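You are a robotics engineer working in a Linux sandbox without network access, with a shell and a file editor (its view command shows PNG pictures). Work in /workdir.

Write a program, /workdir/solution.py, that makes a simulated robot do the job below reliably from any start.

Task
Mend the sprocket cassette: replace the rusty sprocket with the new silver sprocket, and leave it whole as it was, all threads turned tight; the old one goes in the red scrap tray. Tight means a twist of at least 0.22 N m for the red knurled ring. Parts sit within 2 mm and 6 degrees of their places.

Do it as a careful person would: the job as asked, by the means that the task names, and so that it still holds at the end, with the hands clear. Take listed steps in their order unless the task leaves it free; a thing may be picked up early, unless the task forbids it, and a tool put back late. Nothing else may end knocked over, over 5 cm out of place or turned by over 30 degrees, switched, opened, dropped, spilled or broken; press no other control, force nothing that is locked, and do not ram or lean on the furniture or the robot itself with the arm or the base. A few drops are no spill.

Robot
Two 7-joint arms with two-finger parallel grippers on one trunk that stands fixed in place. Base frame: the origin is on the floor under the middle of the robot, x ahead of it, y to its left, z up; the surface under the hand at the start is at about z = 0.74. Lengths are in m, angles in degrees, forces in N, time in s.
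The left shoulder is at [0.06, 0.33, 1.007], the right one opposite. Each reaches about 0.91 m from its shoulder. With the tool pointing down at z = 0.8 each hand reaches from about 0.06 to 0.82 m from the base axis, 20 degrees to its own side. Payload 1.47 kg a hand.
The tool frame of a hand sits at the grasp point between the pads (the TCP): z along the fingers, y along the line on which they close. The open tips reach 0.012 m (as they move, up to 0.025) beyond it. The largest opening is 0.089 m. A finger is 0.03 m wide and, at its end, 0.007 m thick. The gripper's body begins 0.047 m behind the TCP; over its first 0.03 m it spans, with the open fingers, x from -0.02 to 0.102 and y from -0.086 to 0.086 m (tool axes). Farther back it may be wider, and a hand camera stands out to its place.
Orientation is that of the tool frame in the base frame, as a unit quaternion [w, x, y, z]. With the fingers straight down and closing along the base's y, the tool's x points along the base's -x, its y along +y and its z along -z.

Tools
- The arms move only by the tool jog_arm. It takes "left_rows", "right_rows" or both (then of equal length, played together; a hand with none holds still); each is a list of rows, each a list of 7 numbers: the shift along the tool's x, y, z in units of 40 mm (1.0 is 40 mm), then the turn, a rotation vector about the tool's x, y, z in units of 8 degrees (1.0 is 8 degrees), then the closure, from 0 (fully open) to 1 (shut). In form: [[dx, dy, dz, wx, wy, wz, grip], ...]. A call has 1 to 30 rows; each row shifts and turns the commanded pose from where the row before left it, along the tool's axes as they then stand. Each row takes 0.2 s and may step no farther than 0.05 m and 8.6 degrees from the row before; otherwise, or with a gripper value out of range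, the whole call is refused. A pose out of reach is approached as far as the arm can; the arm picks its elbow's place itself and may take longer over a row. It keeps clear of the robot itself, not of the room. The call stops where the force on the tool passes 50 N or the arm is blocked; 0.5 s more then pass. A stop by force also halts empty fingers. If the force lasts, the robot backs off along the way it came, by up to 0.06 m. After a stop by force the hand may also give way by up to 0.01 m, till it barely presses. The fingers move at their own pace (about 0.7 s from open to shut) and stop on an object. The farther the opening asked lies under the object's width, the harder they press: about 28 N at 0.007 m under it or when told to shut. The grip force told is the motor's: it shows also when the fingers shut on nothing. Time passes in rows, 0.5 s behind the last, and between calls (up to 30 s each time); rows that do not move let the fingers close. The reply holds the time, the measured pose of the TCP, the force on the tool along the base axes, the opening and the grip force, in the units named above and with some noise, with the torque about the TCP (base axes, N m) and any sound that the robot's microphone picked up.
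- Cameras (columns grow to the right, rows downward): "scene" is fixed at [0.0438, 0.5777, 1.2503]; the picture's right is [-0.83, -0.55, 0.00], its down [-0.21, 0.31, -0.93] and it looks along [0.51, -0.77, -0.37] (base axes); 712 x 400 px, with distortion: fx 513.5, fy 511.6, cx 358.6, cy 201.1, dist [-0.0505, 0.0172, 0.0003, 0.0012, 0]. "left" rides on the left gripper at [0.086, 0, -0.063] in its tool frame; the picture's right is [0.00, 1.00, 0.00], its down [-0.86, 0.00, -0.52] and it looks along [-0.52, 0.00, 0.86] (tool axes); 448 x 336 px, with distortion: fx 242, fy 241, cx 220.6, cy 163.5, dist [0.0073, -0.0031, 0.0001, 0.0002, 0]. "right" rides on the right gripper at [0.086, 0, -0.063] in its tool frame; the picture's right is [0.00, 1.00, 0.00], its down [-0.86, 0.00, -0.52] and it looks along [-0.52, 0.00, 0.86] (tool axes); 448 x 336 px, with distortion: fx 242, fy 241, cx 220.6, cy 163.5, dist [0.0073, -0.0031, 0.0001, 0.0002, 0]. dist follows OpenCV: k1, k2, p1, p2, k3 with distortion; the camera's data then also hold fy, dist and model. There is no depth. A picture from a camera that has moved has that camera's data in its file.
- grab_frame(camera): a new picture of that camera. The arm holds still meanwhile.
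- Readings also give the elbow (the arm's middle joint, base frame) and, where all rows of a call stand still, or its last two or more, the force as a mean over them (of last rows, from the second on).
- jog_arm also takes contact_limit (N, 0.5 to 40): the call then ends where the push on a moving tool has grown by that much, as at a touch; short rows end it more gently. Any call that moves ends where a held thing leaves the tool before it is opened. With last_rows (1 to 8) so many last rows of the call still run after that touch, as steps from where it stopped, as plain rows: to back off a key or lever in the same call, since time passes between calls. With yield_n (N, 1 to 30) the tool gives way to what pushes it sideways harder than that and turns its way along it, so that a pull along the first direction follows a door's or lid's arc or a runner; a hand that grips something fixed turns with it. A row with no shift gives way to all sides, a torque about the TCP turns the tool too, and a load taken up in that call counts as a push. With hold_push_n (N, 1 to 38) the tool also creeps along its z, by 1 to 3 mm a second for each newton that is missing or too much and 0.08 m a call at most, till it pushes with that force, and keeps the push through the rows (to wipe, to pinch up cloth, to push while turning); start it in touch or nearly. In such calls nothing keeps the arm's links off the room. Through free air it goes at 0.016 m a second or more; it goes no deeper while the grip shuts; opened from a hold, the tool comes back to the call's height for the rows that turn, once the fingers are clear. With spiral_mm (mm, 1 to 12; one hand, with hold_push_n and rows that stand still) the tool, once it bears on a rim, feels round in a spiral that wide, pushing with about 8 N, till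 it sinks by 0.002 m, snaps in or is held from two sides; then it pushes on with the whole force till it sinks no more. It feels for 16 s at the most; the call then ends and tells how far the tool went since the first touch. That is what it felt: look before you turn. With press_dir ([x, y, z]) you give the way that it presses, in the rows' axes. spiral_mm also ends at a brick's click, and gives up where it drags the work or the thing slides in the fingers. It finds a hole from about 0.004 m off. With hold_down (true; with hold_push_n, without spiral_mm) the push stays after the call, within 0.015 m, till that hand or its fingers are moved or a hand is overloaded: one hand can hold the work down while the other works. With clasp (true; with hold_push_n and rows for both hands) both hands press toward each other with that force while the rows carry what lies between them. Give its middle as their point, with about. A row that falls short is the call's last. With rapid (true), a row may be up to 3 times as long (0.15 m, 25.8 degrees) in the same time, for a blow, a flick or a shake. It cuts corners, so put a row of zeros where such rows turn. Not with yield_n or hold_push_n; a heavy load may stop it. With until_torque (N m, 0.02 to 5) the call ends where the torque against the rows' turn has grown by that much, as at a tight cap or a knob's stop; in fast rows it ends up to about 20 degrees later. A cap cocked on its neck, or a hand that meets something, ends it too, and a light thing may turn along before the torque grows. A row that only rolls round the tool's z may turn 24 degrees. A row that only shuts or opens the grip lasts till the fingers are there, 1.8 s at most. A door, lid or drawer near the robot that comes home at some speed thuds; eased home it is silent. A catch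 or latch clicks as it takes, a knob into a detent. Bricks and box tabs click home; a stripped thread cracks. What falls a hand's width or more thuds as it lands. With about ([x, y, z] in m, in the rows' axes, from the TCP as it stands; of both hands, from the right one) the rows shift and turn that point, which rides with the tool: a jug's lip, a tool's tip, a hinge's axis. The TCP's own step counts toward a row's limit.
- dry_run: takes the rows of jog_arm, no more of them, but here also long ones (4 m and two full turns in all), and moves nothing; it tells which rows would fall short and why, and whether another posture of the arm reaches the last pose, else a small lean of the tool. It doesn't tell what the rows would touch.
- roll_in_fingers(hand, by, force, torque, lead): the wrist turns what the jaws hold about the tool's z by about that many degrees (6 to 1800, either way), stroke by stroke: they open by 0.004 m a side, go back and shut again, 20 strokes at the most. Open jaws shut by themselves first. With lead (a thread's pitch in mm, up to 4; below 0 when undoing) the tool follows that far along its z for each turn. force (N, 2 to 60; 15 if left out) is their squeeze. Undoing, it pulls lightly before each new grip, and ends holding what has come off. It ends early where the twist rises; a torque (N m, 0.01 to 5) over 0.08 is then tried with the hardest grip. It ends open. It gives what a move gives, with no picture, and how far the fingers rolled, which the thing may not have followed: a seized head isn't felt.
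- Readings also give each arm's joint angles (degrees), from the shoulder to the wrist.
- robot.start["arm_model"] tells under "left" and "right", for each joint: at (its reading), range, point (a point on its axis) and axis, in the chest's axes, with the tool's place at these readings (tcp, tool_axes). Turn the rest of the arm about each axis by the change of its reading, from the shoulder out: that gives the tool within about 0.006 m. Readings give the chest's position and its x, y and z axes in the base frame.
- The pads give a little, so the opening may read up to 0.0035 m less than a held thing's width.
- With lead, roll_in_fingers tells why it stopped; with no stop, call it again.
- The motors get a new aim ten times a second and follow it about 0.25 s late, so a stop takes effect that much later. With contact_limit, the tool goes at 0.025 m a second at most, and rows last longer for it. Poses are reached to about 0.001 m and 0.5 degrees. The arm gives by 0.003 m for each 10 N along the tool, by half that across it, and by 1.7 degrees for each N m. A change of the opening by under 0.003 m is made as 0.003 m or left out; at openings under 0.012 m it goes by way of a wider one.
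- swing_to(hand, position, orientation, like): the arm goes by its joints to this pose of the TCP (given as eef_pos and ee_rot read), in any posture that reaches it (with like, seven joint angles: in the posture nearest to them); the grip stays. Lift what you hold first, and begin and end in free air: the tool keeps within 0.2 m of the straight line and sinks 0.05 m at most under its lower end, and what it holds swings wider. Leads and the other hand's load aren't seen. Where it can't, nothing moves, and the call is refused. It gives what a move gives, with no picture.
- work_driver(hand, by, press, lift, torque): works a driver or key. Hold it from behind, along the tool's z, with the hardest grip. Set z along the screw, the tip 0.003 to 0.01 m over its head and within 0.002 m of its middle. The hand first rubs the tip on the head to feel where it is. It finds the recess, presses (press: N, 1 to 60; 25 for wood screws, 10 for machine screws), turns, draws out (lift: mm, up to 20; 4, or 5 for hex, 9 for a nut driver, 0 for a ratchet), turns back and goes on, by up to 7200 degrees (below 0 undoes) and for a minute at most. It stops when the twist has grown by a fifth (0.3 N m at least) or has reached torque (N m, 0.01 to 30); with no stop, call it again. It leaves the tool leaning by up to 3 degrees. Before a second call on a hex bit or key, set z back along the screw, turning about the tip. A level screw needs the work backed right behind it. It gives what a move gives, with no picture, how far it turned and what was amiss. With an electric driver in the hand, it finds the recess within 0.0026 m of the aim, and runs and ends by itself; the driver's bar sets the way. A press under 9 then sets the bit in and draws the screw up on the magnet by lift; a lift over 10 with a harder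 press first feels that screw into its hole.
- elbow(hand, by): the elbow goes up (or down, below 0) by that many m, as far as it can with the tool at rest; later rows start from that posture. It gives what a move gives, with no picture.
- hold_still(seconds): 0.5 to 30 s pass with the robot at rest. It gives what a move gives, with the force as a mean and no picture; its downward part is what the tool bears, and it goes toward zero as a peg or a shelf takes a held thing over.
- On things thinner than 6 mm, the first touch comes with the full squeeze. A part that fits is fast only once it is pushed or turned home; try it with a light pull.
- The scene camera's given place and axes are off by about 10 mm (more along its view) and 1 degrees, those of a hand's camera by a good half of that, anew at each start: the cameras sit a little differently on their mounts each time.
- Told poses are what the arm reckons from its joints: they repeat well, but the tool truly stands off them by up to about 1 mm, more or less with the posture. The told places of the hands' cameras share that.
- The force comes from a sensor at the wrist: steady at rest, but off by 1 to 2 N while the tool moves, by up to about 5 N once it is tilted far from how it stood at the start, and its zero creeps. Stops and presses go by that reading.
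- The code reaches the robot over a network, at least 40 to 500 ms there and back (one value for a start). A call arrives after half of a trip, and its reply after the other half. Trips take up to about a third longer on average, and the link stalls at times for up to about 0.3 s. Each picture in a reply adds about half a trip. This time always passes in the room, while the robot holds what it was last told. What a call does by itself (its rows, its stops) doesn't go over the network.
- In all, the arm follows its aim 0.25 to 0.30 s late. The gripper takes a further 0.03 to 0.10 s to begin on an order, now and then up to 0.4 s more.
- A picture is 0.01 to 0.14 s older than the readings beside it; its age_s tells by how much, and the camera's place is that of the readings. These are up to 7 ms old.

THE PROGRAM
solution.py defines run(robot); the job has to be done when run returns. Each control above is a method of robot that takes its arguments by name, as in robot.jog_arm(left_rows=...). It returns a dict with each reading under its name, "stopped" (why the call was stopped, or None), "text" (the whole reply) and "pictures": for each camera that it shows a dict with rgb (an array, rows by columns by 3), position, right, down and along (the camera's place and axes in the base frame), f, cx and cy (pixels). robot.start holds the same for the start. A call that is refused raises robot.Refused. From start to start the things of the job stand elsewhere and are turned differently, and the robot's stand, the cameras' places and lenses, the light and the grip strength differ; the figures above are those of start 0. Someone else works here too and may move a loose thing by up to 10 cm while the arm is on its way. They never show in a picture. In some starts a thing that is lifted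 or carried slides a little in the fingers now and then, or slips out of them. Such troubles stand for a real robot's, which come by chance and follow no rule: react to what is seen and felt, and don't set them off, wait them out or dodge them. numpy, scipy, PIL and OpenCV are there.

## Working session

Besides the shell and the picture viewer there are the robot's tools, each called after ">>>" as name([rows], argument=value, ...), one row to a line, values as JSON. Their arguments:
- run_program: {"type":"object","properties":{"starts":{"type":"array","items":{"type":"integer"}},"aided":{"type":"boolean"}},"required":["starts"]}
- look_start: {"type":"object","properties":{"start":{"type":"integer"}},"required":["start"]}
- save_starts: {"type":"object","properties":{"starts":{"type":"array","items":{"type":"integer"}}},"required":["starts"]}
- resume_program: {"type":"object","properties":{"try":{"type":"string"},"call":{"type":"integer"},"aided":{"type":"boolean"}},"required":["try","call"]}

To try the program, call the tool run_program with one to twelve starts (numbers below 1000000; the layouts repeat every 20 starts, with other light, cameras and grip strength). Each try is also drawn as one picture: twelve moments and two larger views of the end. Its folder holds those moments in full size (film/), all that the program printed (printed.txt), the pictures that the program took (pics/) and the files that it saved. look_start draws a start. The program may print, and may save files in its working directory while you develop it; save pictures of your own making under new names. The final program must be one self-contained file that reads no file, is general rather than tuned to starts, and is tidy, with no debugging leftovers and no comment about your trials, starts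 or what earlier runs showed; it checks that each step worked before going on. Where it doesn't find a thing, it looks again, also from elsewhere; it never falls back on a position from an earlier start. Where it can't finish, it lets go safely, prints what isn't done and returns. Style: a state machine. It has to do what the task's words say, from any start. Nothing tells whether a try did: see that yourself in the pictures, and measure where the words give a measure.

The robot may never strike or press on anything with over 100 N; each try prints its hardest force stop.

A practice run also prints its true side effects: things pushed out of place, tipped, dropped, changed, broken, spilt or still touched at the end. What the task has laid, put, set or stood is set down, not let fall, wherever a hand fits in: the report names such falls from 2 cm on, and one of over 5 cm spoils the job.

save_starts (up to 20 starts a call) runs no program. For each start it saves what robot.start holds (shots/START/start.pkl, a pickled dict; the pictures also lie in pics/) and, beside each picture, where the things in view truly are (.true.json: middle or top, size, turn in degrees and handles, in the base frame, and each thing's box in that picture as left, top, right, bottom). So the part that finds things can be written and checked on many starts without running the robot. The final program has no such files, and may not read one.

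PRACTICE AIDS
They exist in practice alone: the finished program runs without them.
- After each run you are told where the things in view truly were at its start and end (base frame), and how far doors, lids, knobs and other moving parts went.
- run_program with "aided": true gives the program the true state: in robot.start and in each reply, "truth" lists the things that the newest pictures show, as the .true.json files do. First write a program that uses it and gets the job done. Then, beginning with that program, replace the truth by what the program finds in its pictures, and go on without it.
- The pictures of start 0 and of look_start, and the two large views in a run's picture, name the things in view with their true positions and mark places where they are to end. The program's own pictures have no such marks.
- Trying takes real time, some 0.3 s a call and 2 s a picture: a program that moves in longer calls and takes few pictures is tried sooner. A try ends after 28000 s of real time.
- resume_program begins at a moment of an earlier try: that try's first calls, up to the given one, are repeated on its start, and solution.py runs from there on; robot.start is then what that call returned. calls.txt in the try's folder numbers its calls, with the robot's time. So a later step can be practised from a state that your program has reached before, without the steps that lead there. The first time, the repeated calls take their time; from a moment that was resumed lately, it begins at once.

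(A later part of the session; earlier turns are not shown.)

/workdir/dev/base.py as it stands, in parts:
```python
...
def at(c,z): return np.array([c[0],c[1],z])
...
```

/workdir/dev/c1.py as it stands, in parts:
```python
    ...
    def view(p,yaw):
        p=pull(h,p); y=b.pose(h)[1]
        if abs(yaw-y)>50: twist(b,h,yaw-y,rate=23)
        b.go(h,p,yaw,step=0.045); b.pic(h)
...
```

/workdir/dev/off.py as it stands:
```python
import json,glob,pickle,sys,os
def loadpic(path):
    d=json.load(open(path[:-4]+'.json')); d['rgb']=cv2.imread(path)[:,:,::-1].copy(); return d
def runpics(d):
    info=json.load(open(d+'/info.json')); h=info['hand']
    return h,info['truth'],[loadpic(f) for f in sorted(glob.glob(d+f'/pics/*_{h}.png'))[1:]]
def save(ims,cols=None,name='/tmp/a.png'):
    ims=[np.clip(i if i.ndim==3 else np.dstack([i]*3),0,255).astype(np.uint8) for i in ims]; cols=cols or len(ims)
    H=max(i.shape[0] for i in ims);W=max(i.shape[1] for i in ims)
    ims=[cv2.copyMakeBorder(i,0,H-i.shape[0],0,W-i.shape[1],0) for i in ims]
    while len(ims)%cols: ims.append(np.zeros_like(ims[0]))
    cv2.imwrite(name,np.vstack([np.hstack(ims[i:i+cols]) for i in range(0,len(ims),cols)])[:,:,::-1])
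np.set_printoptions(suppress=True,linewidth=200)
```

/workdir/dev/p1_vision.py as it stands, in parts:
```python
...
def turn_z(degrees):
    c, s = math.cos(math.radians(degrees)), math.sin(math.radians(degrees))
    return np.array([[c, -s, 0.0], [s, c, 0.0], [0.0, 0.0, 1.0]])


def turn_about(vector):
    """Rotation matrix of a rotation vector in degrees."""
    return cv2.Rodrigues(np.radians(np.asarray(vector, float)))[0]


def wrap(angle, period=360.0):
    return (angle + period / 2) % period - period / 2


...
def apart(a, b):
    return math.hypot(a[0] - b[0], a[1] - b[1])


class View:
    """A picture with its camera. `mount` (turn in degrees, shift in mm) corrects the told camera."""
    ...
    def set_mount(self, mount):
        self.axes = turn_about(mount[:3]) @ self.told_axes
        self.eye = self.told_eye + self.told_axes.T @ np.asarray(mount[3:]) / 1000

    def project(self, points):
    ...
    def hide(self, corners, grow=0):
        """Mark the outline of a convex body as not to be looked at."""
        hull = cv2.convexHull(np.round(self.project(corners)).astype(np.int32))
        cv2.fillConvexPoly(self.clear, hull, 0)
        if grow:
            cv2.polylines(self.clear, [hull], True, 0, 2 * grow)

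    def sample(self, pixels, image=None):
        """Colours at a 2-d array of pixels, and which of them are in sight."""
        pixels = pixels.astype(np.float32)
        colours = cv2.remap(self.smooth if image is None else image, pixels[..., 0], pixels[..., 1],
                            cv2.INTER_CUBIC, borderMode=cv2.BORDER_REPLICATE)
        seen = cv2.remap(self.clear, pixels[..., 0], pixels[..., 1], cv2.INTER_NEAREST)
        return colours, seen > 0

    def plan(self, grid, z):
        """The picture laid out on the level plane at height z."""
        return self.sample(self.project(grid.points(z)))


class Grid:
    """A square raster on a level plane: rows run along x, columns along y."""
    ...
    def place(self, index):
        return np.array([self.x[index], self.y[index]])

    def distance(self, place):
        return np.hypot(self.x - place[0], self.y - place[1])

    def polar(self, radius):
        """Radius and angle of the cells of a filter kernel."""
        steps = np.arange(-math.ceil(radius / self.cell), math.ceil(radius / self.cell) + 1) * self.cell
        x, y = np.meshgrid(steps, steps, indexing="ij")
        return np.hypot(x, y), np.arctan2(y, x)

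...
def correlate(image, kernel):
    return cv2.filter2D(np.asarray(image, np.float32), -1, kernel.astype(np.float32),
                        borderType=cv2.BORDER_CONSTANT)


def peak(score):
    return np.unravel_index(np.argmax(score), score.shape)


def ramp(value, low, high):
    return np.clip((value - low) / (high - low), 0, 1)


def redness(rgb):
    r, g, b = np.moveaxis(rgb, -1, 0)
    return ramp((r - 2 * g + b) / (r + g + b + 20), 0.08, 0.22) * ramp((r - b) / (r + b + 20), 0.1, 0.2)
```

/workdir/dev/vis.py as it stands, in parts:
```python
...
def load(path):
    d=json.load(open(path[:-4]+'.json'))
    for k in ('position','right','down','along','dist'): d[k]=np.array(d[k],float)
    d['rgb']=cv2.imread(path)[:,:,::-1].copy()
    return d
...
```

View /tmp/a.png

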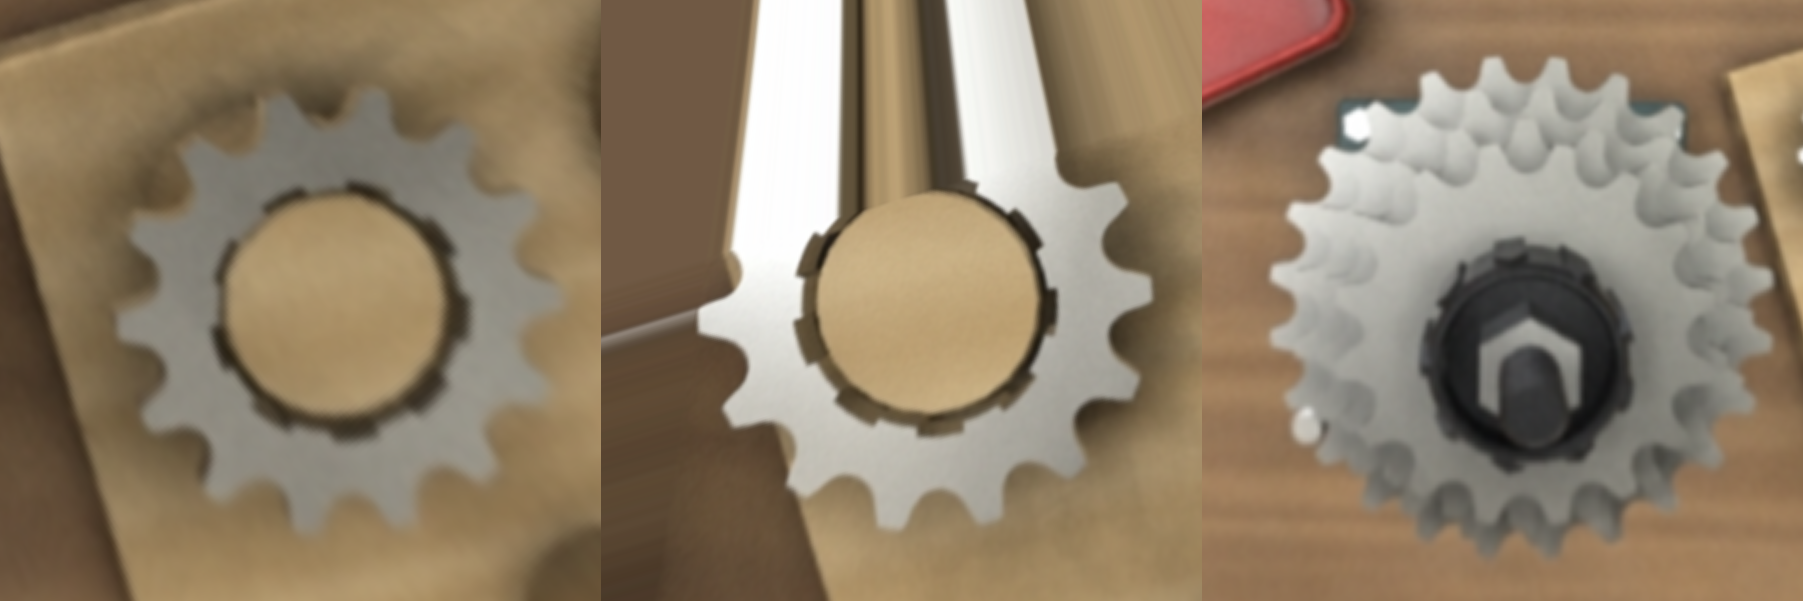

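```bash
cd /workdir/dev; cat > p2_outline.py <<'E'

# ---------------------------------------------------------------- outlines of the parts

def circle(radius, z=0.0, count=72):
    angle = np.arange(count) * 2 * math.pi / count
    return np.stack([radius * np.cos(angle), radius * np.sin(angle), np.full(count, z)], -1)


class Outline:
    """Rim of a part's top face in the part's own frame, and points on that face.

    With `wall`, the foot of a side wall that high is the silhouette on the camera's side.
    """

    def __init__(self, rim, face, wall=None):
        along = np.roll(rim, -1, 0) - np.roll(rim, 1, 0)
        self.along = along / np.linalg.norm(along, axis=1, keepdims=True)
        self.outward = np.cross(self.along, [0.0, 0.0, 1.0])
        self.rim, self.face, self.wall = rim, face, wall


def toothed(teeth, radius):
    """Outline of a sprocket whose x axis runs through a gap between two teeth."""
    share, depth = np.array(TOOTH).T
    angle = np.linspace(0, 2 * math.pi, 200 * teeth + 1)
    r = radius - np.interp(np.abs(angle * teeth / (2 * math.pi) % 1 - 0.5), share, depth)
    x, y = r * np.cos(angle), r * np.sin(angle)
    length = np.r_[0, np.cumsum(np.hypot(np.diff(x), np.diff(y)))]
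    marks = np.arange(24 * teeth) * length[-1] / (24 * teeth)
    rim = np.stack([np.interp(marks, length, x), np.interp(marks, length, y), np.zeros(len(marks))], -1)
    return Outline(rim, circle(radius - depth[-1] - 0.0012))


class Edges:
    """The picture's edges that lie within `reach` pixels of an outline placed in the room."""

    def __init__(self, view, outline, place, axes, reach):
        face, seen = view.sample(view.project(outline.face @ axes.T + place)[None])
        self.colour = np.median(face[seen] if seen.any() else face[0], axis=0)
        sight = (view.eye - place) @ axes - outline.rim
        facing = np.sum(sight * outline.outward, 1) / np.abs(sight[:, 2])
        points, usable = outline.rim.copy(), facing < 0.1
        if outline.wall:
            points[~usable, 2] -= outline.wall
            usable[:] = True
        pixels = view.project(points @ axes.T + place)
        ahead = view.project((points + 1e-4 * outline.along) @ axes.T + place) - pixels
        normal = ahead[:, ::-1] * [-1, 1] / np.linalg.norm(ahead, axis=1, keepdims=True)

        steps = np.arange(-reach - 1.5, reach + 1.75, 0.5)
        profile, seen = view.sample(pixels[:, None] + steps[:, None] * normal[:, None])
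        usable &= seen.all(1)
        slope = np.linalg.norm(profile[:, 4:-2] - profile[:, 2:-4], axis=2)
        fitting = likeness(profile[:, :-6], self.colour)
        best = np.argmax(slope * fitting * np.exp(-0.5 * (steps[3:-3] / reach) ** 2), axis=1)
        row = np.arange(len(best))
        for _ in range(2):
            best = np.clip(best, 1, slope.shape[1] - 2)
            best += np.argmax([slope[row, best + k] for k in (-1, 0, 1)], axis=0) - 1
        found = usable & (best > 0) & (best < slope.shape[1] - 1)
        best = np.clip(best, 1, slope.shape[1] - 2)
        before, top, after = (slope[row, best + k] for k in (-1, 0, 1))
        offset = steps[best + 3] + 0.25 * np.clip((after - before) / np.maximum(2 * top - before - after, 1e-3), -1, 1)
        weight = ramp(top, 2.0, 10.0) * ramp(fitting[row, best], 0.05, 0.5)
        found &= weight > 0

        self.view, self.expected = view, int(usable.sum())
        self.points, self.normal, self.weight = points[found], normal[found], weight[found]
        self.pixels = (pixels + offset[:, None] * normal)[found]

    def misses(self, place, axes):
        return np.sum((self.view.project(self.points @ axes.T + place) - self.pixels) * self.normal, 1)

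    def cost(self, place, axes):
        """Residuals that grow only slowly for stray edges."""
        miss = self.misses(place, axes)
        return 1.5 * np.sign(miss) * np.sqrt(self.weight * np.log1p((miss / 0.4) ** 2))

    def agreement(self, place, axes):
        """Share of the outline in sight that an edge bears out."""
        return float(np.sum(self.weight * (np.abs(self.misses(place, axes)) < 0.6))) / max(self.expected, 40)


def likeness(rgb, colour):
    """1 where the hue is that of `colour` and the brightness not far from it."""
    total, wanted = rgb.sum(-1) + 60, colour.sum() + 60
    hue = np.linalg.norm((rgb + 20) / total[..., None] - (colour + 20) / wanted, axis=-1)
    return np.exp(-0.5 * ((hue / 0.035) ** 2 + (np.log(np.maximum(total, 1) / wanted) / 0.3) ** 2))


class Sighting:
    """Where a part is: the middle of its top face, its axes, and how well the picture agrees."""

    def __init__(self, place, axes, quality=0.0):
        self.place, self.axes, self.quality = np.asarray(place, float), axes, quality

    @property
    def yaw(self):
        return math.degrees(math.atan2(self.axes[1, 0] - self.axes[0, 1], self.axes[0, 0] + self.axes[1, 1]))

    @property
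    def tilt(self):
        return math.degrees(math.acos(min(1.0, self.axes[2, 2])))


def fit_outline(views, outline, guess, z_spread, tilt_spread):
    """Lay the outline on the pictures' edges. The spreads (mm, degrees) say how sure the guess is."""
    spread = np.array([20, 20, z_spread, tilt_spread, tilt_spread, 20])

    def pose(x):
        return guess.place + x[:3] / 1000, turn_about(x[3:]) @ guess.axes

    x = np.zeros(6)
    for reach in (3.5, 2.5, 2.0, 1.5):
        edges = [Edges(view, outline, *pose(x), reach) for view in views]
        x = least_squares(lambda y: np.concatenate([e.cost(*pose(y)) for e in edges] + [y / spread]),
                          x, method="lm", max_nfev=80).x
    return Sighting(*pose(x), np.mean([e.agreement(*pose(x)) for e in edges]))


def tooth_match(view, grid, z, teeth, radius):
    """For each cell: how much a sprocket round it looks toothed (0 to 0.8), and its turn."""
    rgb, seen = view.plan(grid, z)
    seen = seen.astype(np.float32)
    rgb = rgb * seen[..., None]
    r, angle = grid.polar(radius)
    inner, outer = radius - 0.0048, radius - 0.0008
    band = (r >= inner) & (r <= outer)
    wave = band * np.exp(1j * teeth * angle) / band.sum()

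    def ripple(image):
        return correlate(image, wave.real) + 1j * correlate(image, wave.imag)

    share = grid.mean(seen, inner, outer)
    cover = np.maximum(share, 0.01)[..., None]
    mean = grid.mean(rgb, inner, outer) / cover
    spread = np.sum(grid.mean(rgb * rgb, inner, outer) / cover - mean * mean, -1)
    solid = (radius - 0.0078, radius - 0.0058)
    own = grid.mean(rgb, *solid) / np.maximum(grid.mean(seen, *solid), 0.01)[..., None] - mean
    own /= np.linalg.norm(own, axis=-1, keepdims=True) + 1e-3
    swing = np.sum((ripple(rgb) - mean * ripple(seen)[..., None]) / cover * own, -1)
    score = math.sqrt(2) * np.abs(swing) / np.sqrt(np.maximum(spread, 0) + 30) * ramp(share, 0.3, 0.7)
    return score, (np.degrees(np.angle(swing)) + 180) / teeth


def ring_match(view, grid, z):
    """For each cell: how much the red round it has the ring's shape."""
    rgb, seen = view.plan(grid, z)
    red = redness(rgb) * seen
    return grid.mean(red, 0.013, 0.0195) - grid.mean(red, 0.0215, 0.028) - 0.2 * grid.mean(red, 0.0, 0.008)
E
cat > /tmp/t.py <<'E'
for f in ('head','p1_vision','off','p2_outline'): exec(open(f'/workdir/dev/{f}.py').read())
TOOTH=[(0,0),(0.1,0),(0.17,0.002),(0.25,0.0038),(0.35,0.0049),(0.5,0.0054)]
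def draw(v,o,s,box=70,k=7):
    c=v.project(s.place); x0,y0=int(c[0]-box),int(c[1]-box)
    M=np.array([[k,0,-k*x0],[0,k,-k*y0]],float); im=cv2.warpAffine(v.rgb,M,(2*box*k,2*box*k),flags=cv2.INTER_CUBIC).clip(0,255).astype(np.uint8)
    e=Edges(v,o,s.place,s.axes,1.5)
    for p in v.project(o.rim@s.axes.T+s.place): cv2.circle(im,(int((p[0]-x0)*k),int((p[1]-y0)*k)),1,(0,255,0),-1)
    for p,w in zip(e.pixels,e.weight): cv2.circle(im,(int((p[0]-x0)*k),int((p[1]-y0)*k)),2,(255,0,int(255*w)),-1)
    return im
ims=[]
for f,c,z,n,R in (('runs/002_start0/pics/018_left.png',(0.504,0.053),0.769,14,0.03),('runs/006_start0/pics/044_left.png',(0.504,0.053),0.769,14,0.03),('runs/006_start0/pics/076_left.png',(0.481,0.126),0.769,12,0.026)):
    v=View(loadpic('/workdir/'+f)); g=Grid(c,0.05,0.001); sc,ph=tooth_match(v,g,z,n,R); i=peak(sc); print(sc[i],g.place(i),ph[i])
    o=toothed(n,R); s=fit_outline([v],o,Sighting(at(g.place(i),z),turn_z(ph[i])),10,2); print(s.place,s.yaw,s.tilt,s.quality)
    ims.append(draw(v,o,s,*((60,5) if '044' not in f else (100,3))))
    if '044' in f:
        e=Edges(v,o,s.place,s.axes,2.5); P=e.points.copy()
        for it in range(5):
            for j in range(len(P)):
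                pr=lambda q: v.project(q@s.axes.T+s.place)
                J=np.stack([(pr(P[j]+d)-pr(P[j]))/1e-4 for d in ([1e-4,0,0],[0,1e-4,0])],1); P[j,:2]+=np.linalg.solve(J,e.pixels[j]-pr(P[j]))
        sh=np.abs(np.arctan2(P[:,1],P[:,0])*n/2/np.pi%1-0.5); d=R-np.hypot(P[:,0],P[:,1])
        pl=np.full((600,600,3),255,np.uint8)
        for a,b in zip(sh,d): cv2.circle(pl,(int(a*1100)+20,int(b*80000)+60),2,(0,0,0),-1)
        for a,b in TOOTH: cv2.circle(pl,(int(a*1100)+20,int(b*80000)+60),4,(255,0,0),-1)
        ims.append(pl)
save(ims,2)
E
python3 /tmp/t.py
```

```text
0.62718695 [0.506 0.059] 3.7641068
[0.50287311 0.05617843 0.77282905] 3.8005731272967713 0.5265449067644247 0.9846893310546875
0.64243287 [0.505 0.056] 4.3735466
[0.50348045 0.05800963 0.77332772] 3.8350404355963286 0.546075963950191 0.8152173913043478
0.7855689 [0.483 0.129] 16.542707
[0.48203683 0.12861653 0.77212817] 16.271372373034744 0.6166979475404842 0.8161076136997768
```

View /tmp/a.png

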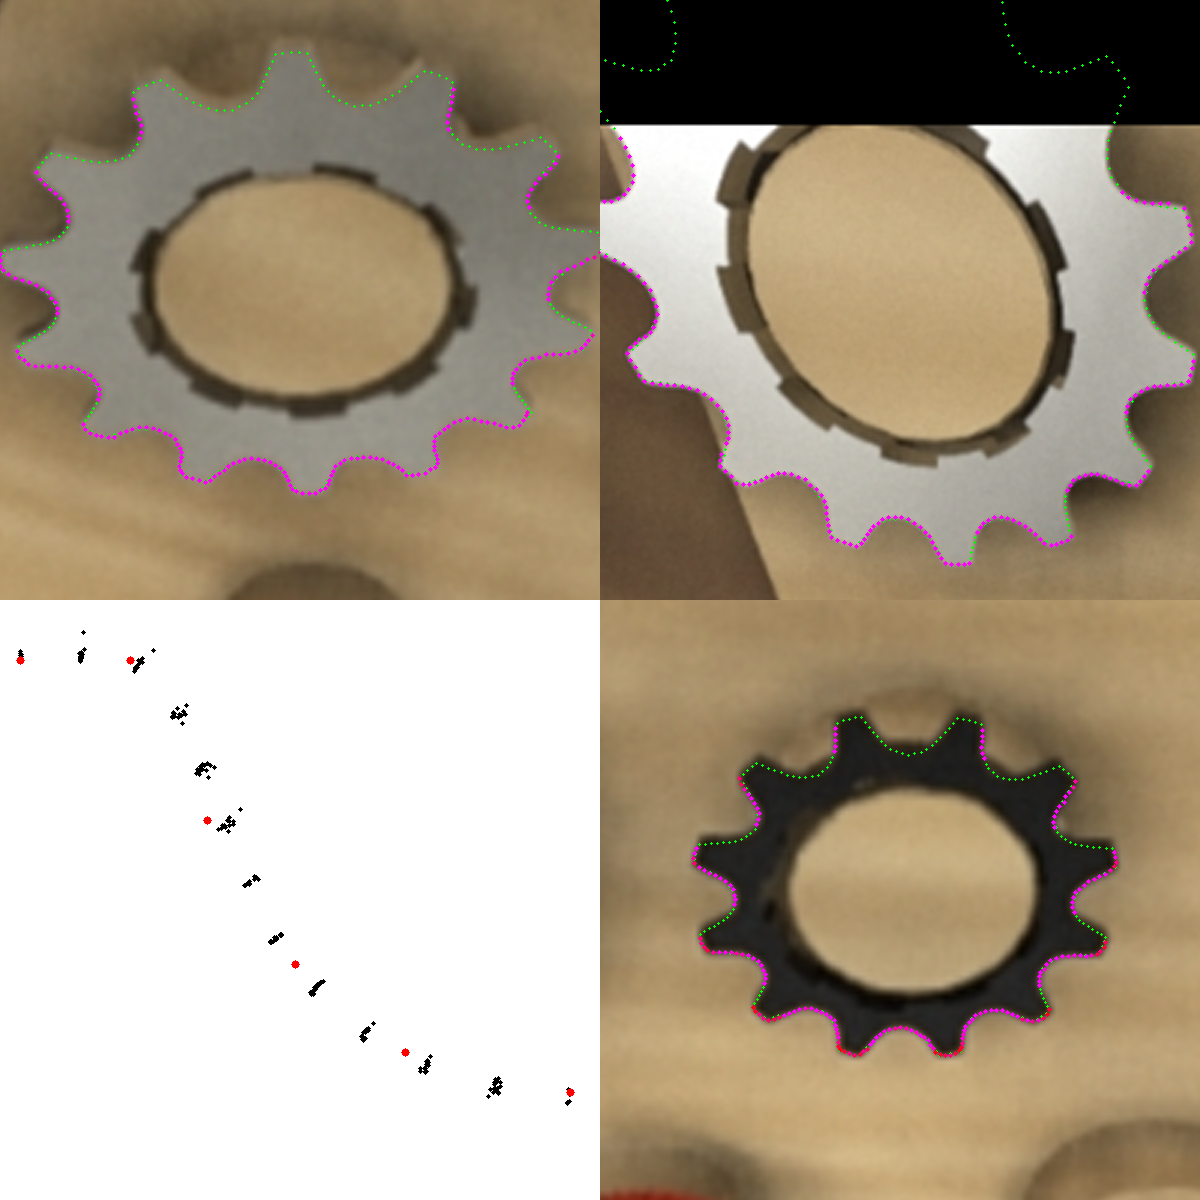

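```bash
cd /workdir/dev; cat >> off.py <<'E'
TOOTH=((0,0),(0.115,0),(0.145,0.0007),(0.235,0.0035),(0.315,0.00465),(0.4,0.0052),(0.5,0.0055))
def draw(v,o,s,box=70,k=4,reach=1.5):
    c=v.project(s.place); x0,y0=int(c[0]-box),int(c[1]-box)
    M=np.array([[k,0,-k*x0],[0,k,-k*y0]],float); im=cv2.warpAffine(v.rgb*(0.6+0.4*v.clear[...,None]).astype(np.float32),M,(2*box*k,2*box*k),flags=cv2.INTER_CUBIC).clip(0,255).astype(np.uint8)
    e=Edges(v,o,s.place,s.axes,reach)
    for p in v.project(o.rim@s.axes.T+s.place): cv2.circle(im,(int((p[0]-x0)*k),int((p[1]-y0)*k)),1,(0,255,0),-1)
    for p,w in zip(e.pixels,e.weight): cv2.circle(im,(int((p[0]-x0)*k),int((p[1]-y0)*k)),1,(255,int(255*(1-w)),int(255*w)),-1)
    return im
def toolpose(p):
    A=np.array([p['right'],p['down'],p['along']]); N=np.array([[0,1,0],[-0.8554,0,-0.5180],[-0.5180,0,0.8554]])
    R=A.T@N; return np.array(p['position'])-R@[0.086,0,-0.063],R
E
cat > /tmp/t.py <<'E'
for f in ('head','p1_vision','off','p2_outline'): exec(open(f'/workdir/dev/{f}.py').read())
ZT=0.8946
def calib(V,c,Rr=0.0198,Rb=0.0505,Zb=0.855,free=False):
    px=[]
    for v in V:
        g=Grid(c,0.05,0.0005); s=ring_match(v,g,ZT-0.003); s[g.distance(c)>0.02]=-1; px.append(v.project(at(g.place(peak(s)),ZT-0.003)))
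    sp=np.array([0.6,0.6,0.6,5,5,7,50,50,20])
    def res(x):
        r=[]
        for v,u in zip(V,px):
            v.set_mount(x[:6]); r+=list((v.project(at(c+x[6:8]/1000,ZT-0.003))-u)/1.5)
        return np.r_[r,x/sp]
    x=least_squares(res,np.zeros(9),loss='soft_l1').x; res(x)
    cc=c+x[6:8]/1000; g=Grid(cc,0.06,0.001); m=[tooth_match(v,g,Zb,24,Rb) for v in V]; i=(60,60)
    sw=sum(s[i]*np.exp(1j*24*np.radians(p[i])) for s,p in m); ph=np.degrees(np.angle(sw))/24
    x=np.r_[x,0,0,0]; sp=np.r_[sp,[5 if free else 1e-3]*3]
    ring=Outline(circle(Rr,count=120),circle(0.016),0.008); big=toothed(24,Rb)
    def poses(x):
        for v in V: v.set_mount(x[:6])
        h=c+x[6:8]/1000
        return (at(h,ZT),np.diag([1+x[9]/1000/Rr]*2+[1])),(at(h,Zb+x[11]/1000),turn_z(ph+x[8])@np.diag([1+x[10]/1000/Rb]*2+[1]))
    for reach in (3.5,3,2.5,2,1.5):
        E=[[Edges(v,o,*p,reach) for v in V] for o,p in zip((ring,big),poses(x))]
        x=least_squares(lambda y:np.concatenate([e.cost(*p) for es,p in zip(E,poses(y)) for e in es]+[y/sp]),x,method='lm').x
    P=poses(x)
    return x,ph+x[8],abs(sw)/len(V),[[round(e.agreement(*p),2) for e in es] for es,p in zip(E,P)],P,(ring,big)
if __name__=='__main__':
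  for d in sorted(glob.glob('/workdir/runs/011_*')):
    h,T,P=runpics(d); c=np.array(T['red knurled ring']['centre'])[:2]
    V=[View(p) for p in P[:6]]
    x,ph,s,ag,PP,O=calib(V,c,free=True); print(d[-8:],x.round(2),round(ph,2),round(s,2),ag)
    if d.endswith('t2'): save([draw(v,o,Sighting(*p),b,k) for o,p,b,k in zip(O,PP,(45,90),(6,3)) for v in V[1:4]],3)
E
cp /tmp/t.py t2.py; time python3 t2.py
```

```text
_start11 [-0.81 -0.55  0.13  3.39  2.25  1.97 -0.1   0.19  0.28  0.01 -0.4   2.23] 0.14 0.32 [[0.46, 0.37, 0.37, 0.49, 0.47, 0.52], [0.76, 0.61, 0.22, 0.61, 0.83, 0.58]]
_start12 [ 0.42  0.05  0.54  3.01 -4.97 -5.19 -0.7   0.38  0.22  0.11 -0.13  2.34] 0.17 0.36 [[0.3, 0.44, 0.38, 0.39, 0.36, 0.4], [0.78, 0.52, 0.31, 0.56, 0.73, 0.53]]
_start14 [ 0.43 -0.02  0.11 -2.84 -3.29 -0.14  0.11  0.54  0.27  0.1  -0.24  2.16] -0.28 0.36 [[0.36, 0.27, 0.41, 0.4, 0.3, 0.42], [0.83, 0.55, 0.54, 0.61, 0.82, 0.52]]
_start16 [ -0.45  -0.18   0.64   2.81   0.92 -10.08   0.04  -0.23   0.6    0.07  -0.25   2.32] -0.07 0.31 [[0.36, 0.46, 0.44, 0.4, 0.25, 0.41], [0.85, 0.61, 0.62, 0.61, 0.82, 0.45]]
1_start2 [ 0.17 -0.36 -0.18  3.67  4.29 -2.83  0.07 -0.53  0.01 -0.01 -0.45  2.23] -0.05 0.38 [[0.45, 0.5, 0.48, 0.49, 0.31, 0.29], [0.79, 0.59, 0.56, 0.62, 0.89, 0.26]]
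1_start6 [ 0.38  0.1   0.04 -4.19  0.5  -5.14 -0.27 -0.55 -0.15  0.16 -0.23  2.61] 0.16 0.4 [[0.34, 0.42, 0.29, 0.4, 0.33, 0.45], [0.8, 0.53, 0.27, 0.6, 0.81, 0.58]]
1_start7 [ 0.1  -0.04 -0.34  3.57 -1.53  4.45 -0.38  0.13 -0.02  0.12 -0.09  2.32] 0.18 0.35 [[0.27, 0.42, 0.36, 0.25, 0.2, 0.45], [0.76, 0.56, 0.5, 0.59, 0.81, 0.49]]
1_start8 [-0.04 -0.22 -0.04 -2.69 -2.99 -3.09 -0.02 -0.26  0.09  0.09 -0.24  2.59] 0.02 0.28 [[0.31, 0.3, 0.42, 0.36, 0.23, 0.45], [0.78, 0.55, 0.52, 0.54, 0.72, 0.5]]
real	0m7.517s
user	0m7.287s
sys	0m0.204s
```

View /tmp/a.png

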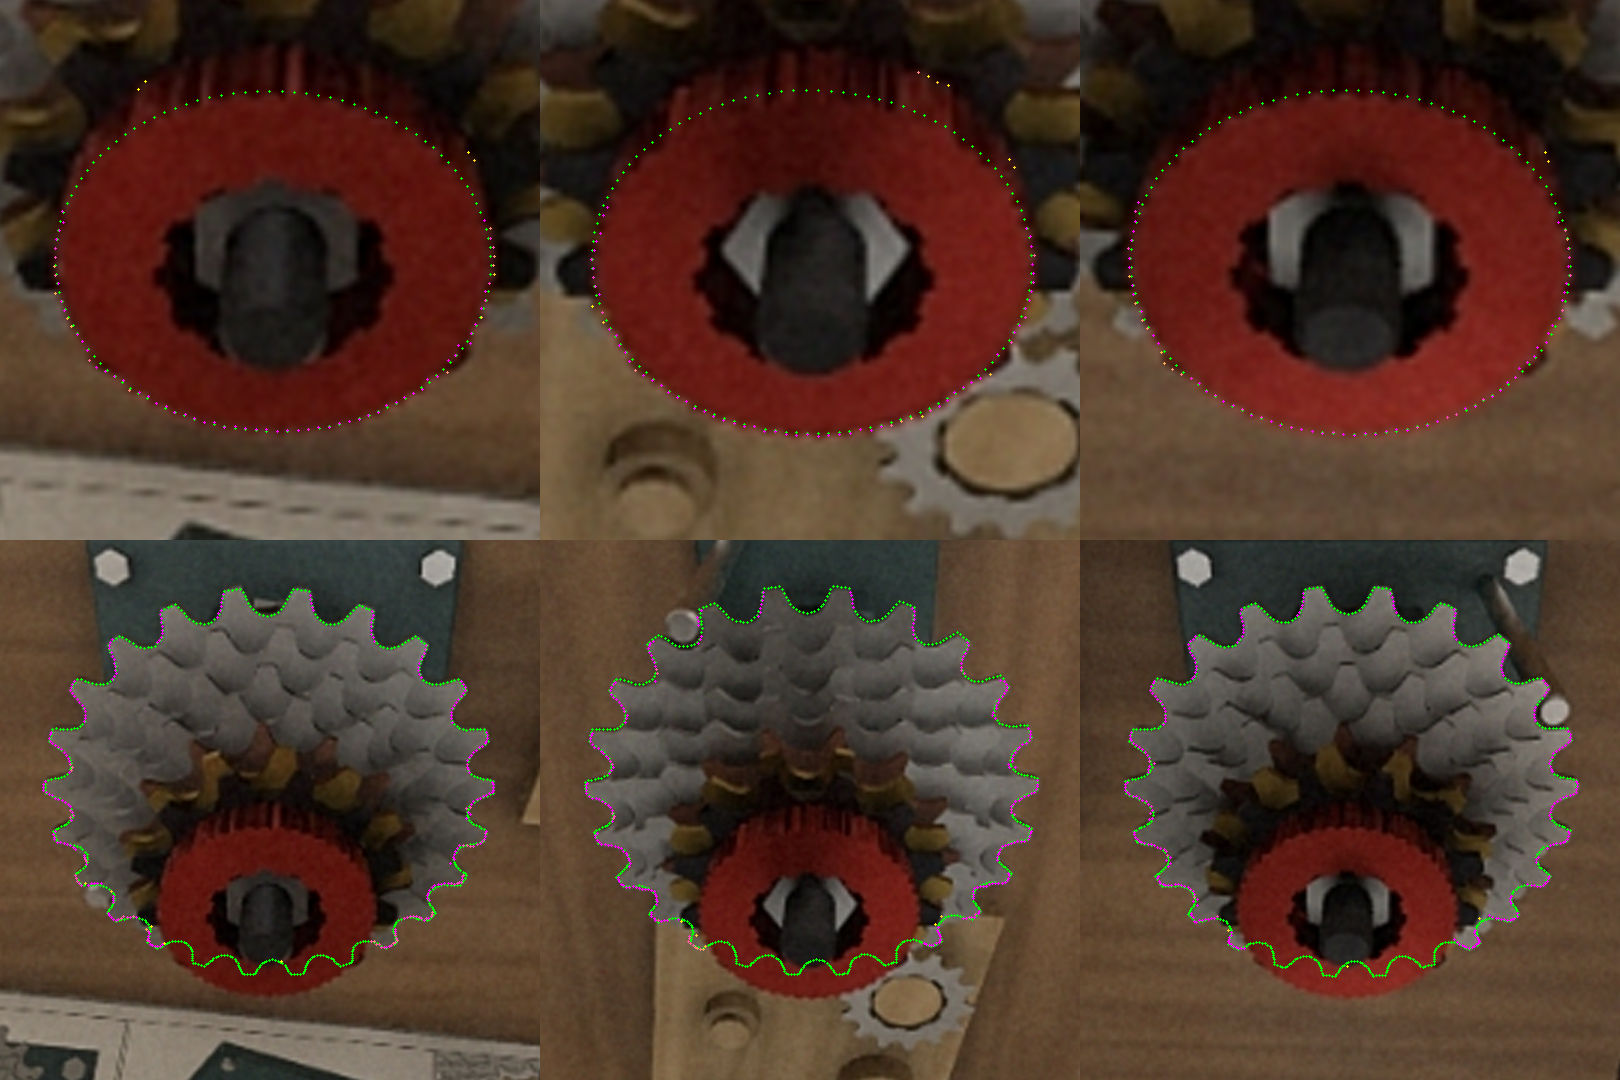

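```bash
cd /workdir/dev; cat > t3.py <<'E'
exec(open('/workdir/dev/t2.py').read().split("if __name__")[0])
def tip(gap): return math.sqrt(0.055**2-(gap/2-0.009)**2)-0.03
def hide_fingers(v,p,R,gap):
    for side in (-1,1):
        pts=[(x,side*(gap/2+y),z) for x in (-0.016,0.016) for y,z in ((-0.0004,tip(gap)+0.0005),(0.009,tip(gap)+0.0005),(-0.0004,-0.03),(0.04,-0.03))]
        v.hide(np.array(pts)@R.T+p,1)
if __name__=='__main__':
  P=[loadpic(f) for f in sorted(glob.glob('/workdir/runs/002_start0/pics/*_left.png'))]
  for p in P: t,R=toolpose(p); print(t.round(3),round(math.degrees(math.atan2(-R[1,0],-R[0,0]))))
  V=[View(p) for p in P[1:6] if apart(toolpose(p)[0],(0.53,-0.07))<0.06]
  x,ph,s,ag,PP,O=calib(V,np.array([0.53,-0.07]),0.0199,0.0502,0.8573); print(x.round(2),ph,ag)
  ims=[]
  for k,n,R0 in ((35,0,0.0199),(44,0,0.0199),(58,12,0.026),(63,12,0.026),(71,12,0.026),(87,13,0.028),(92,13,0.028),(100,13,0.028),(116,14,0.03),(121,14,0.03),(128,14,0.03),(130,14,0.03)):
    p=loadpic(f'/workdir/runs/006_start0/pics/{k:03d}_left.png'); t,R=toolpose(p); v=View(p,x[:6]); gap=2*R0-0.0004; hide_fingers(v,t,R,gap)
    z=t[2]-tip(gap)+(0.004 if n else 0.006); g=Grid(t,0.045,0.0005)
    if n: sc,phs=tooth_match(v,g,z-0.0007,n,R0); o=toothed(n,R0)
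    else: sc=ring_match(v,g,z-0.003); phs=0*sc; o=Outline(circle(R0,count=120),circle(0.016),0.008)
    sc[g.distance(t)>0.012]=-1; i=peak(sc)
    s=fit_outline([v],o,Sighting(at(g.place(i),z),turn_z(phs[i])),1.5,5)
    print(k,round(sc[i],2),((g.place(i)-t[:2])*1000).round(1),'fit',((s.place-at(t,z))*1000).round(2),'abs',s.place.round(4),'yaw',round(s.yaw,2),'tilt',s.axes[:2,2].round(3)*57,'q',round(s.quality,2))
    ims.append(draw(v,o,s,75,3))
  save(ims,4)
E
python3 t3.py
```

```text
[0.37  0.128 1.118] 0
[ 0.53  -0.07   0.991] 0
[ 0.53  -0.07   0.928] 0
[ 0.551 -0.07   0.957] 0
[ 0.551 -0.069  0.956] 0
[0.504 0.113 0.959] 0
[0.504 0.053 0.799] 40
[0.503 0.053 0.921] 40
[0.503 0.053 0.921] 40
[0.503 0.053 0.921] 40
[0.503 0.053 0.921] 40
[0.503 0.053 0.921] 40
[0.503 0.053 0.921] 40
[0.503 0.053 0.921] 40
[0.503 0.053 0.921] 40
[  0.41  -0.66   1.47 -15.16  -1.7    3.8    1.8   -9.78   1.45  -0.     0.     0.  ] 0.9688936789289573 [[0.36, 0.36, 0.57, 0.51], [0.81, 0.57, 0.87, 0.86]]
35 0.49 [ 5.5 -6.5] fit [ 4.56 -9.24  0.82] abs [ 0.5347 -0.0788  0.9429] yaw 0.25 tilt [ 0.798 -1.197] q 0.46
44 0.52 [ 5.5 -6.5] fit [ 5.5  -8.41 -0.06] abs [0.5714 0.1034 0.772 ] yaw -1.36 tilt [-0.171 -0.399] q 0.79
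58 0.41 [ 1.5 -9. ] fit [ 1.62 -9.66  0.66] abs [ 0.5315 -0.0792  0.8874] yaw 30.98 tilt [1.14  0.228] q 0.65
63 0.61 [  1.5 -10. ] fit [ 1.91 -9.72  0.25] abs [ 0.5324 -0.0798  0.9271] yaw 0.85 tilt [-0.57   0.969] q 0.88
71 0.71 [ 4.5 -8.5] fit [ 4.74 -8.48 -0.1 ] abs [0.4865 0.1178 0.7819] yaw 17.95 tilt [-0.513 -0.057] q 0.69
87 0.25 [  2.5 -11.5] fit [ 1.83 -9.86  0.34] abs [ 0.5319 -0.0798  0.8823] yaw -5.36 tilt [ 0.684 -0.   ] q 0.52
92 0.23 [  2.5 -10. ] fit [ 1.69 -9.55  0.19] abs [ 0.5314 -0.0793  0.9215] yaw 22.27 tilt [-0.285  0.057] q 0.78
100 0.33 [ -1.5 -11.5] fit [ -3.22 -12.66   0.79] abs [0.5401 0.1719 0.7837] yaw 26.52 tilt [-1.368 -4.674] q 0.18
116 0.27 [-1. -8.] fit [ 1.43 -9.39 -0.63] abs [ 0.532  -0.0795  0.8764] yaw 16.47 tilt [ 0.399 -0.741] q 0.31
121 0.33 [ 1.  -9.5] fit [ 0.38 -9.77  0.  ] abs [ 0.5313 -0.0791  0.9167] yaw 14.13 tilt [-1.653  1.254] q 0.51
128 0.5 [ 4.  -9.5] fit [  2.23 -10.12   1.38] abs [0.4616 0.1882 0.7843] yaw 6.88 tilt [-0.57  -0.114] q 0.59
130 0.49 [ 4. -9.] fit [ 2.99 -9.13  0.44] abs [0.4625 0.1893 0.7694] yaw 5.21 tilt [-1.254  0.684] q 0.52
```

View /tmp/a.png

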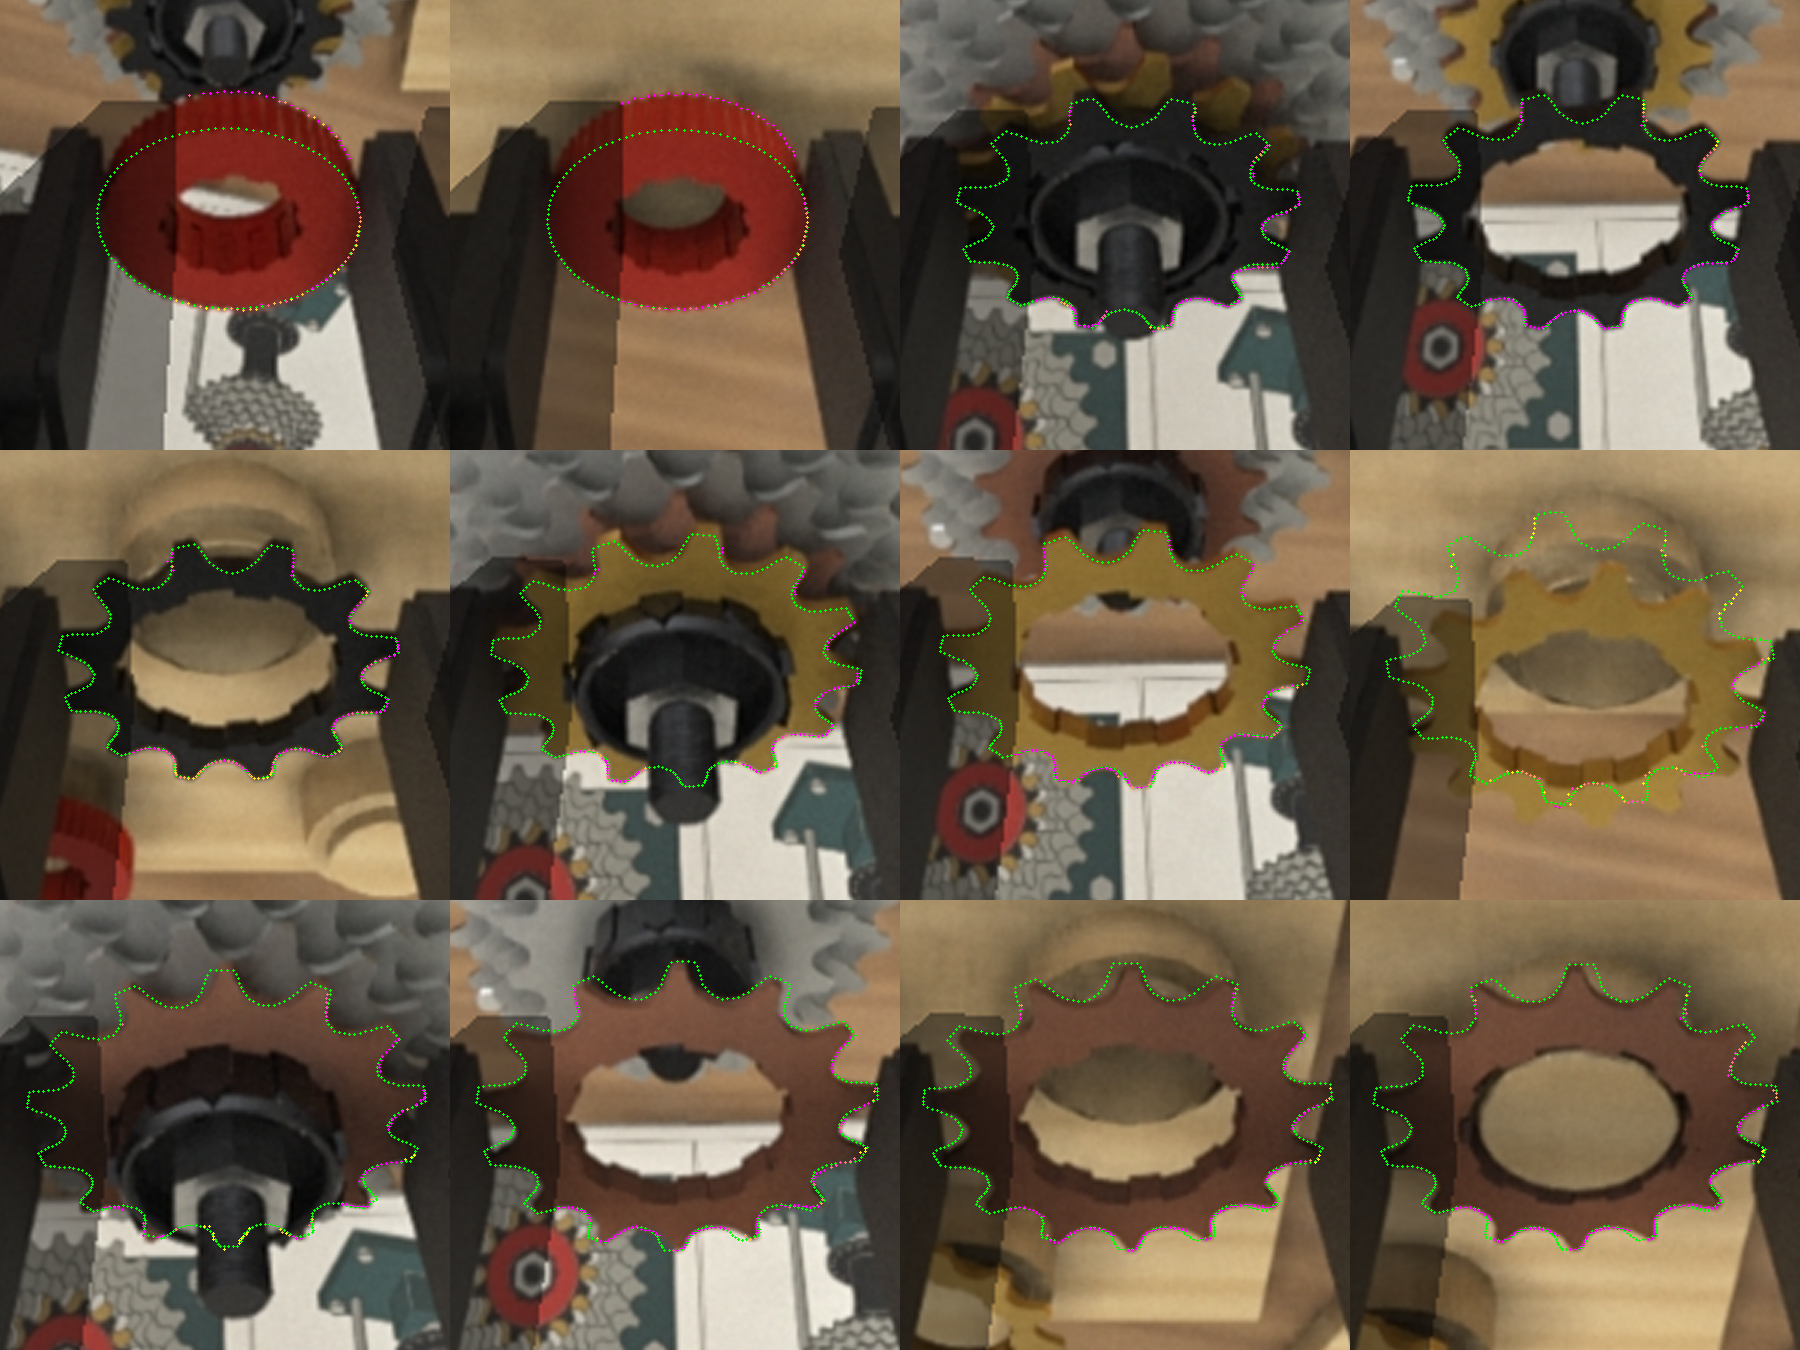

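```bash
cd /workdir/dev; cat > t4.py <<'E'
exec(open('/workdir/dev/t3.py').read().split("if __name__")[0])
exec(open('/workdir/dev/t2.py').read().split("if __name__")[0].replace("5,5,7,50,50,20","5,5,7,0.05,0.05,20"))
def tip(gap): return math.sqrt(0.055**2-(gap/2-0.009)**2)-0.03
def hide_fingers(v,p,R,gap):
    for side in (-1,1):
        pts=[(x,side*(gap/2+y),z) for x in (-0.016,0.016) for y,z in ((-0.0004,tip(gap)+0.0005),(0.009,tip(gap)+0.0005),(-0.0004,-0.03),(0.04,-0.03))]
        v.hide(np.array(pts)@R.T+p,1)
def notch(v,s,r0=0.0168):
    ang=np.radians(np.arange(360)); pts=np.stack([circle(r,count=360) for r in (r0-0.0004,r0,r0+0.0004)]); rgb,seen=v.sample(v.project(pts@s.axes.T+s.place))
    ref,_=v.sample(v.project(circle(0.019,count=360)[None]@s.axes.T+s.place))
    d=np.linalg.norm(rgb-ref,axis=2).mean(0); m=cv2.GaussianBlur(np.tile(d,3)[None],(0,0),25)[0,360:720]
    c=np.sum((d-m)/(m+8)*seen.all(0)*np.exp(9j*ang))/360
    return abs(c),np.degrees(np.angle(c))/9+s.yaw
P=[loadpic(f) for f in sorted(glob.glob('/workdir/runs/002_start0/pics/*_left.png'))]
V=[View(p) for p in P[1:5]]
x,ph,s,ag,PP,O=calib(V,np.array([0.5302,-0.0698]),0.0199,0.0502,0.8573); print(x.round(2),ph,ag)
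ims=[];pol=[]
for k,n,R0 in ((35,0,0.0199),(44,0,0.0199),(58,12,0.026),(63,12,0.026),(71,12,0.026),(87,13,0.028),(92,13,0.028),(100,13,0.028),(116,14,0.03),(121,14,0.03),(128,14,0.03),(130,14,0.03)):
    p=loadpic(f'/workdir/runs/006_start0/pics/{k:03d}_left.png'); t,R=toolpose(p); v=View(p,x[:6]); gap=2*R0-0.0004; hide_fingers(v,t,R,gap)
    ty=math.degrees(math.atan2(-R[1,0],-R[0,0]))
    z=t[2]-tip(gap)+(0.004 if n else 0.006); g=Grid(t,0.045,0.0005)
    if n: sc,phs=tooth_match(v,g,z-0.0007,n,R0); o=toothed(n,R0)
    else: sc=ring_match(v,g,z-0.003); phs=0*sc; o=Outline(circle(R0,count=120),circle(0.016),0.008)
    sc[g.distance(t)>0.012]=-1; i=peak(sc)
    s=fit_outline([v],o,Sighting(at(g.place(i),z),turn_z(phs[i])),1.5,5)
    print(k,round(sc[i],2),((g.place(i)-t[:2])*1000).round(1),'fit',((s.place-at(t,z))*1000).round(2),'abs',s.place.round(4),'yaw',round(wrap(s.yaw-ty+90,360/max(n,1)),2),'tilt',s.axes[:2,2].round(3)*57,'q',round(s.quality,2),'notch',[(round(a,2),round(wrap(b-ty+90,40),1)) for a,b in (notch(v,s,r) for r in (0.0164,0.0168,0.0172))])
    if k in (35,63,92,128): ims.append(draw(v,o,s,100,2))
    if k in (71,92,100,128): pol.append(cv2.resize(v.sample(v.project(np.stack([circle(r,count=720) for r in np.arange(0.013,0.032,0.0001)])@s.axes.T+s.place))[0],(1600,190)))
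save(ims,4,'/tmp/b.png'); cv2.imwrite('/tmp/a.png',np.vstack([cv2.imread('/tmp/b.png'),np.vstack(pol).clip(0,255).astype(np.uint8)[:,:,::-1]]))
E
python3 t4.py; cd ..; python3 - <<'E'
import json,glob,pickle
for f in glob.glob('shots/4/pics/*.true.json'):
    d=json.load(open(f))
    for x in (d if isinstance(d,list) else d.get('things',d)):
        if 'leaf' in x['name']: print(x)
for s in range(0,20,3):
    d=pickle.load(open(f'shots/{s}/start.pkl','rb')); print(d['chest position'],d['chest axes'][0],d['left_eef_pos'],d['right_eef_pos'],d['left_joint angles'][6],d['right_joint angles'][6])
E
```

```text
{'name': 'cassette leaflet', 'centre': [0.768, -0.008, 0.873], 'size': [0.42, 0.193, 0.265], 'yaw': -84.0, 'tilt': 0, 'foot_top_z': [0.74, 1.005], 'box': [438, 70, 698, 340]}
{'name': 'cassette leaflet', 'centre': [0.768, -0.008, 0.873], 'size': [0.42, 0.193, 0.265], 'yaw': -84.0, 'tilt': 0, 'foot_top_z': [0.74, 1.005], 'box': [123, 169, 351, 337]}
{'name': 'cassette leaflet', 'centre': [0.768, -0.008, 0.873], 'size': [0.42, 0.193, 0.265], 'yaw': -84.0, 'tilt': 0, 'foot_top_z': [0.74, 1.005], 'box': [11, 203, 210, 337]}
[-0.0001, 0.0001, 1.0072] [1.0, 0.0004, 0.0] [0.37, 0.1285, 1.1178] [0.3262, -0.2166, 1.1521] -144.8 -137.7
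[0.0001, -0.0, 1.0068] [1.0, 0.0, 0.0] [0.3689, 0.1307, 1.1489] [0.3435, -0.1878, 1.1231] -145.1 -138.3
[-0.0, 0.0001, 1.0071] [1.0, 0.0004, 0.0] [0.3761, 0.1078, 1.088] [0.3459, -0.1833, 1.1809] -141.8 -136.8
[0.0002, -0.0001, 1.0071] [1.0, 0.0, 0.0] [0.3992, 0.2338, 1.0899] [0.3632, -0.1463, 1.0848] -139.1 -140.1
[0.0001, 0.0, 1.007] [1.0, 0.0004, 0.0] [0.3776, 0.102, 1.1839] [0.3566, -0.1614, 1.1433] -143.1 -136.4
[-0.0001, -0.0001, 1.0067] [1.0, 0.0004, 0.0] [0.3603, 0.1532, 1.1473] [0.3645, -0.1437, 1.1662] -139.2 -141.2
[0.0, 0.0, 1.0071] [1.0, 0.0004, 0.0] [0.4147, 0.206, 1.1619] [0.3647, -0.1433, 1.1643] -139.8 -141.2Traceback (most recent call last):
  File "/workdir/dev/t4.py", line 1, in <module>
    exec(open('/workdir/dev/t3.py').read().split("if __name__")[0])
    ~~~~^^^^^^^^^^^^^^^^^^^^^^^^^^^^^^^^^^^^^^^^^^^^^^^^^^^^^^^^^^^
  File "<string>", line 1
    exec(open('/workdir/dev/t2.py').read().split("
                                                 ^
SyntaxError: unterminated string literal (detected at line 1)
```

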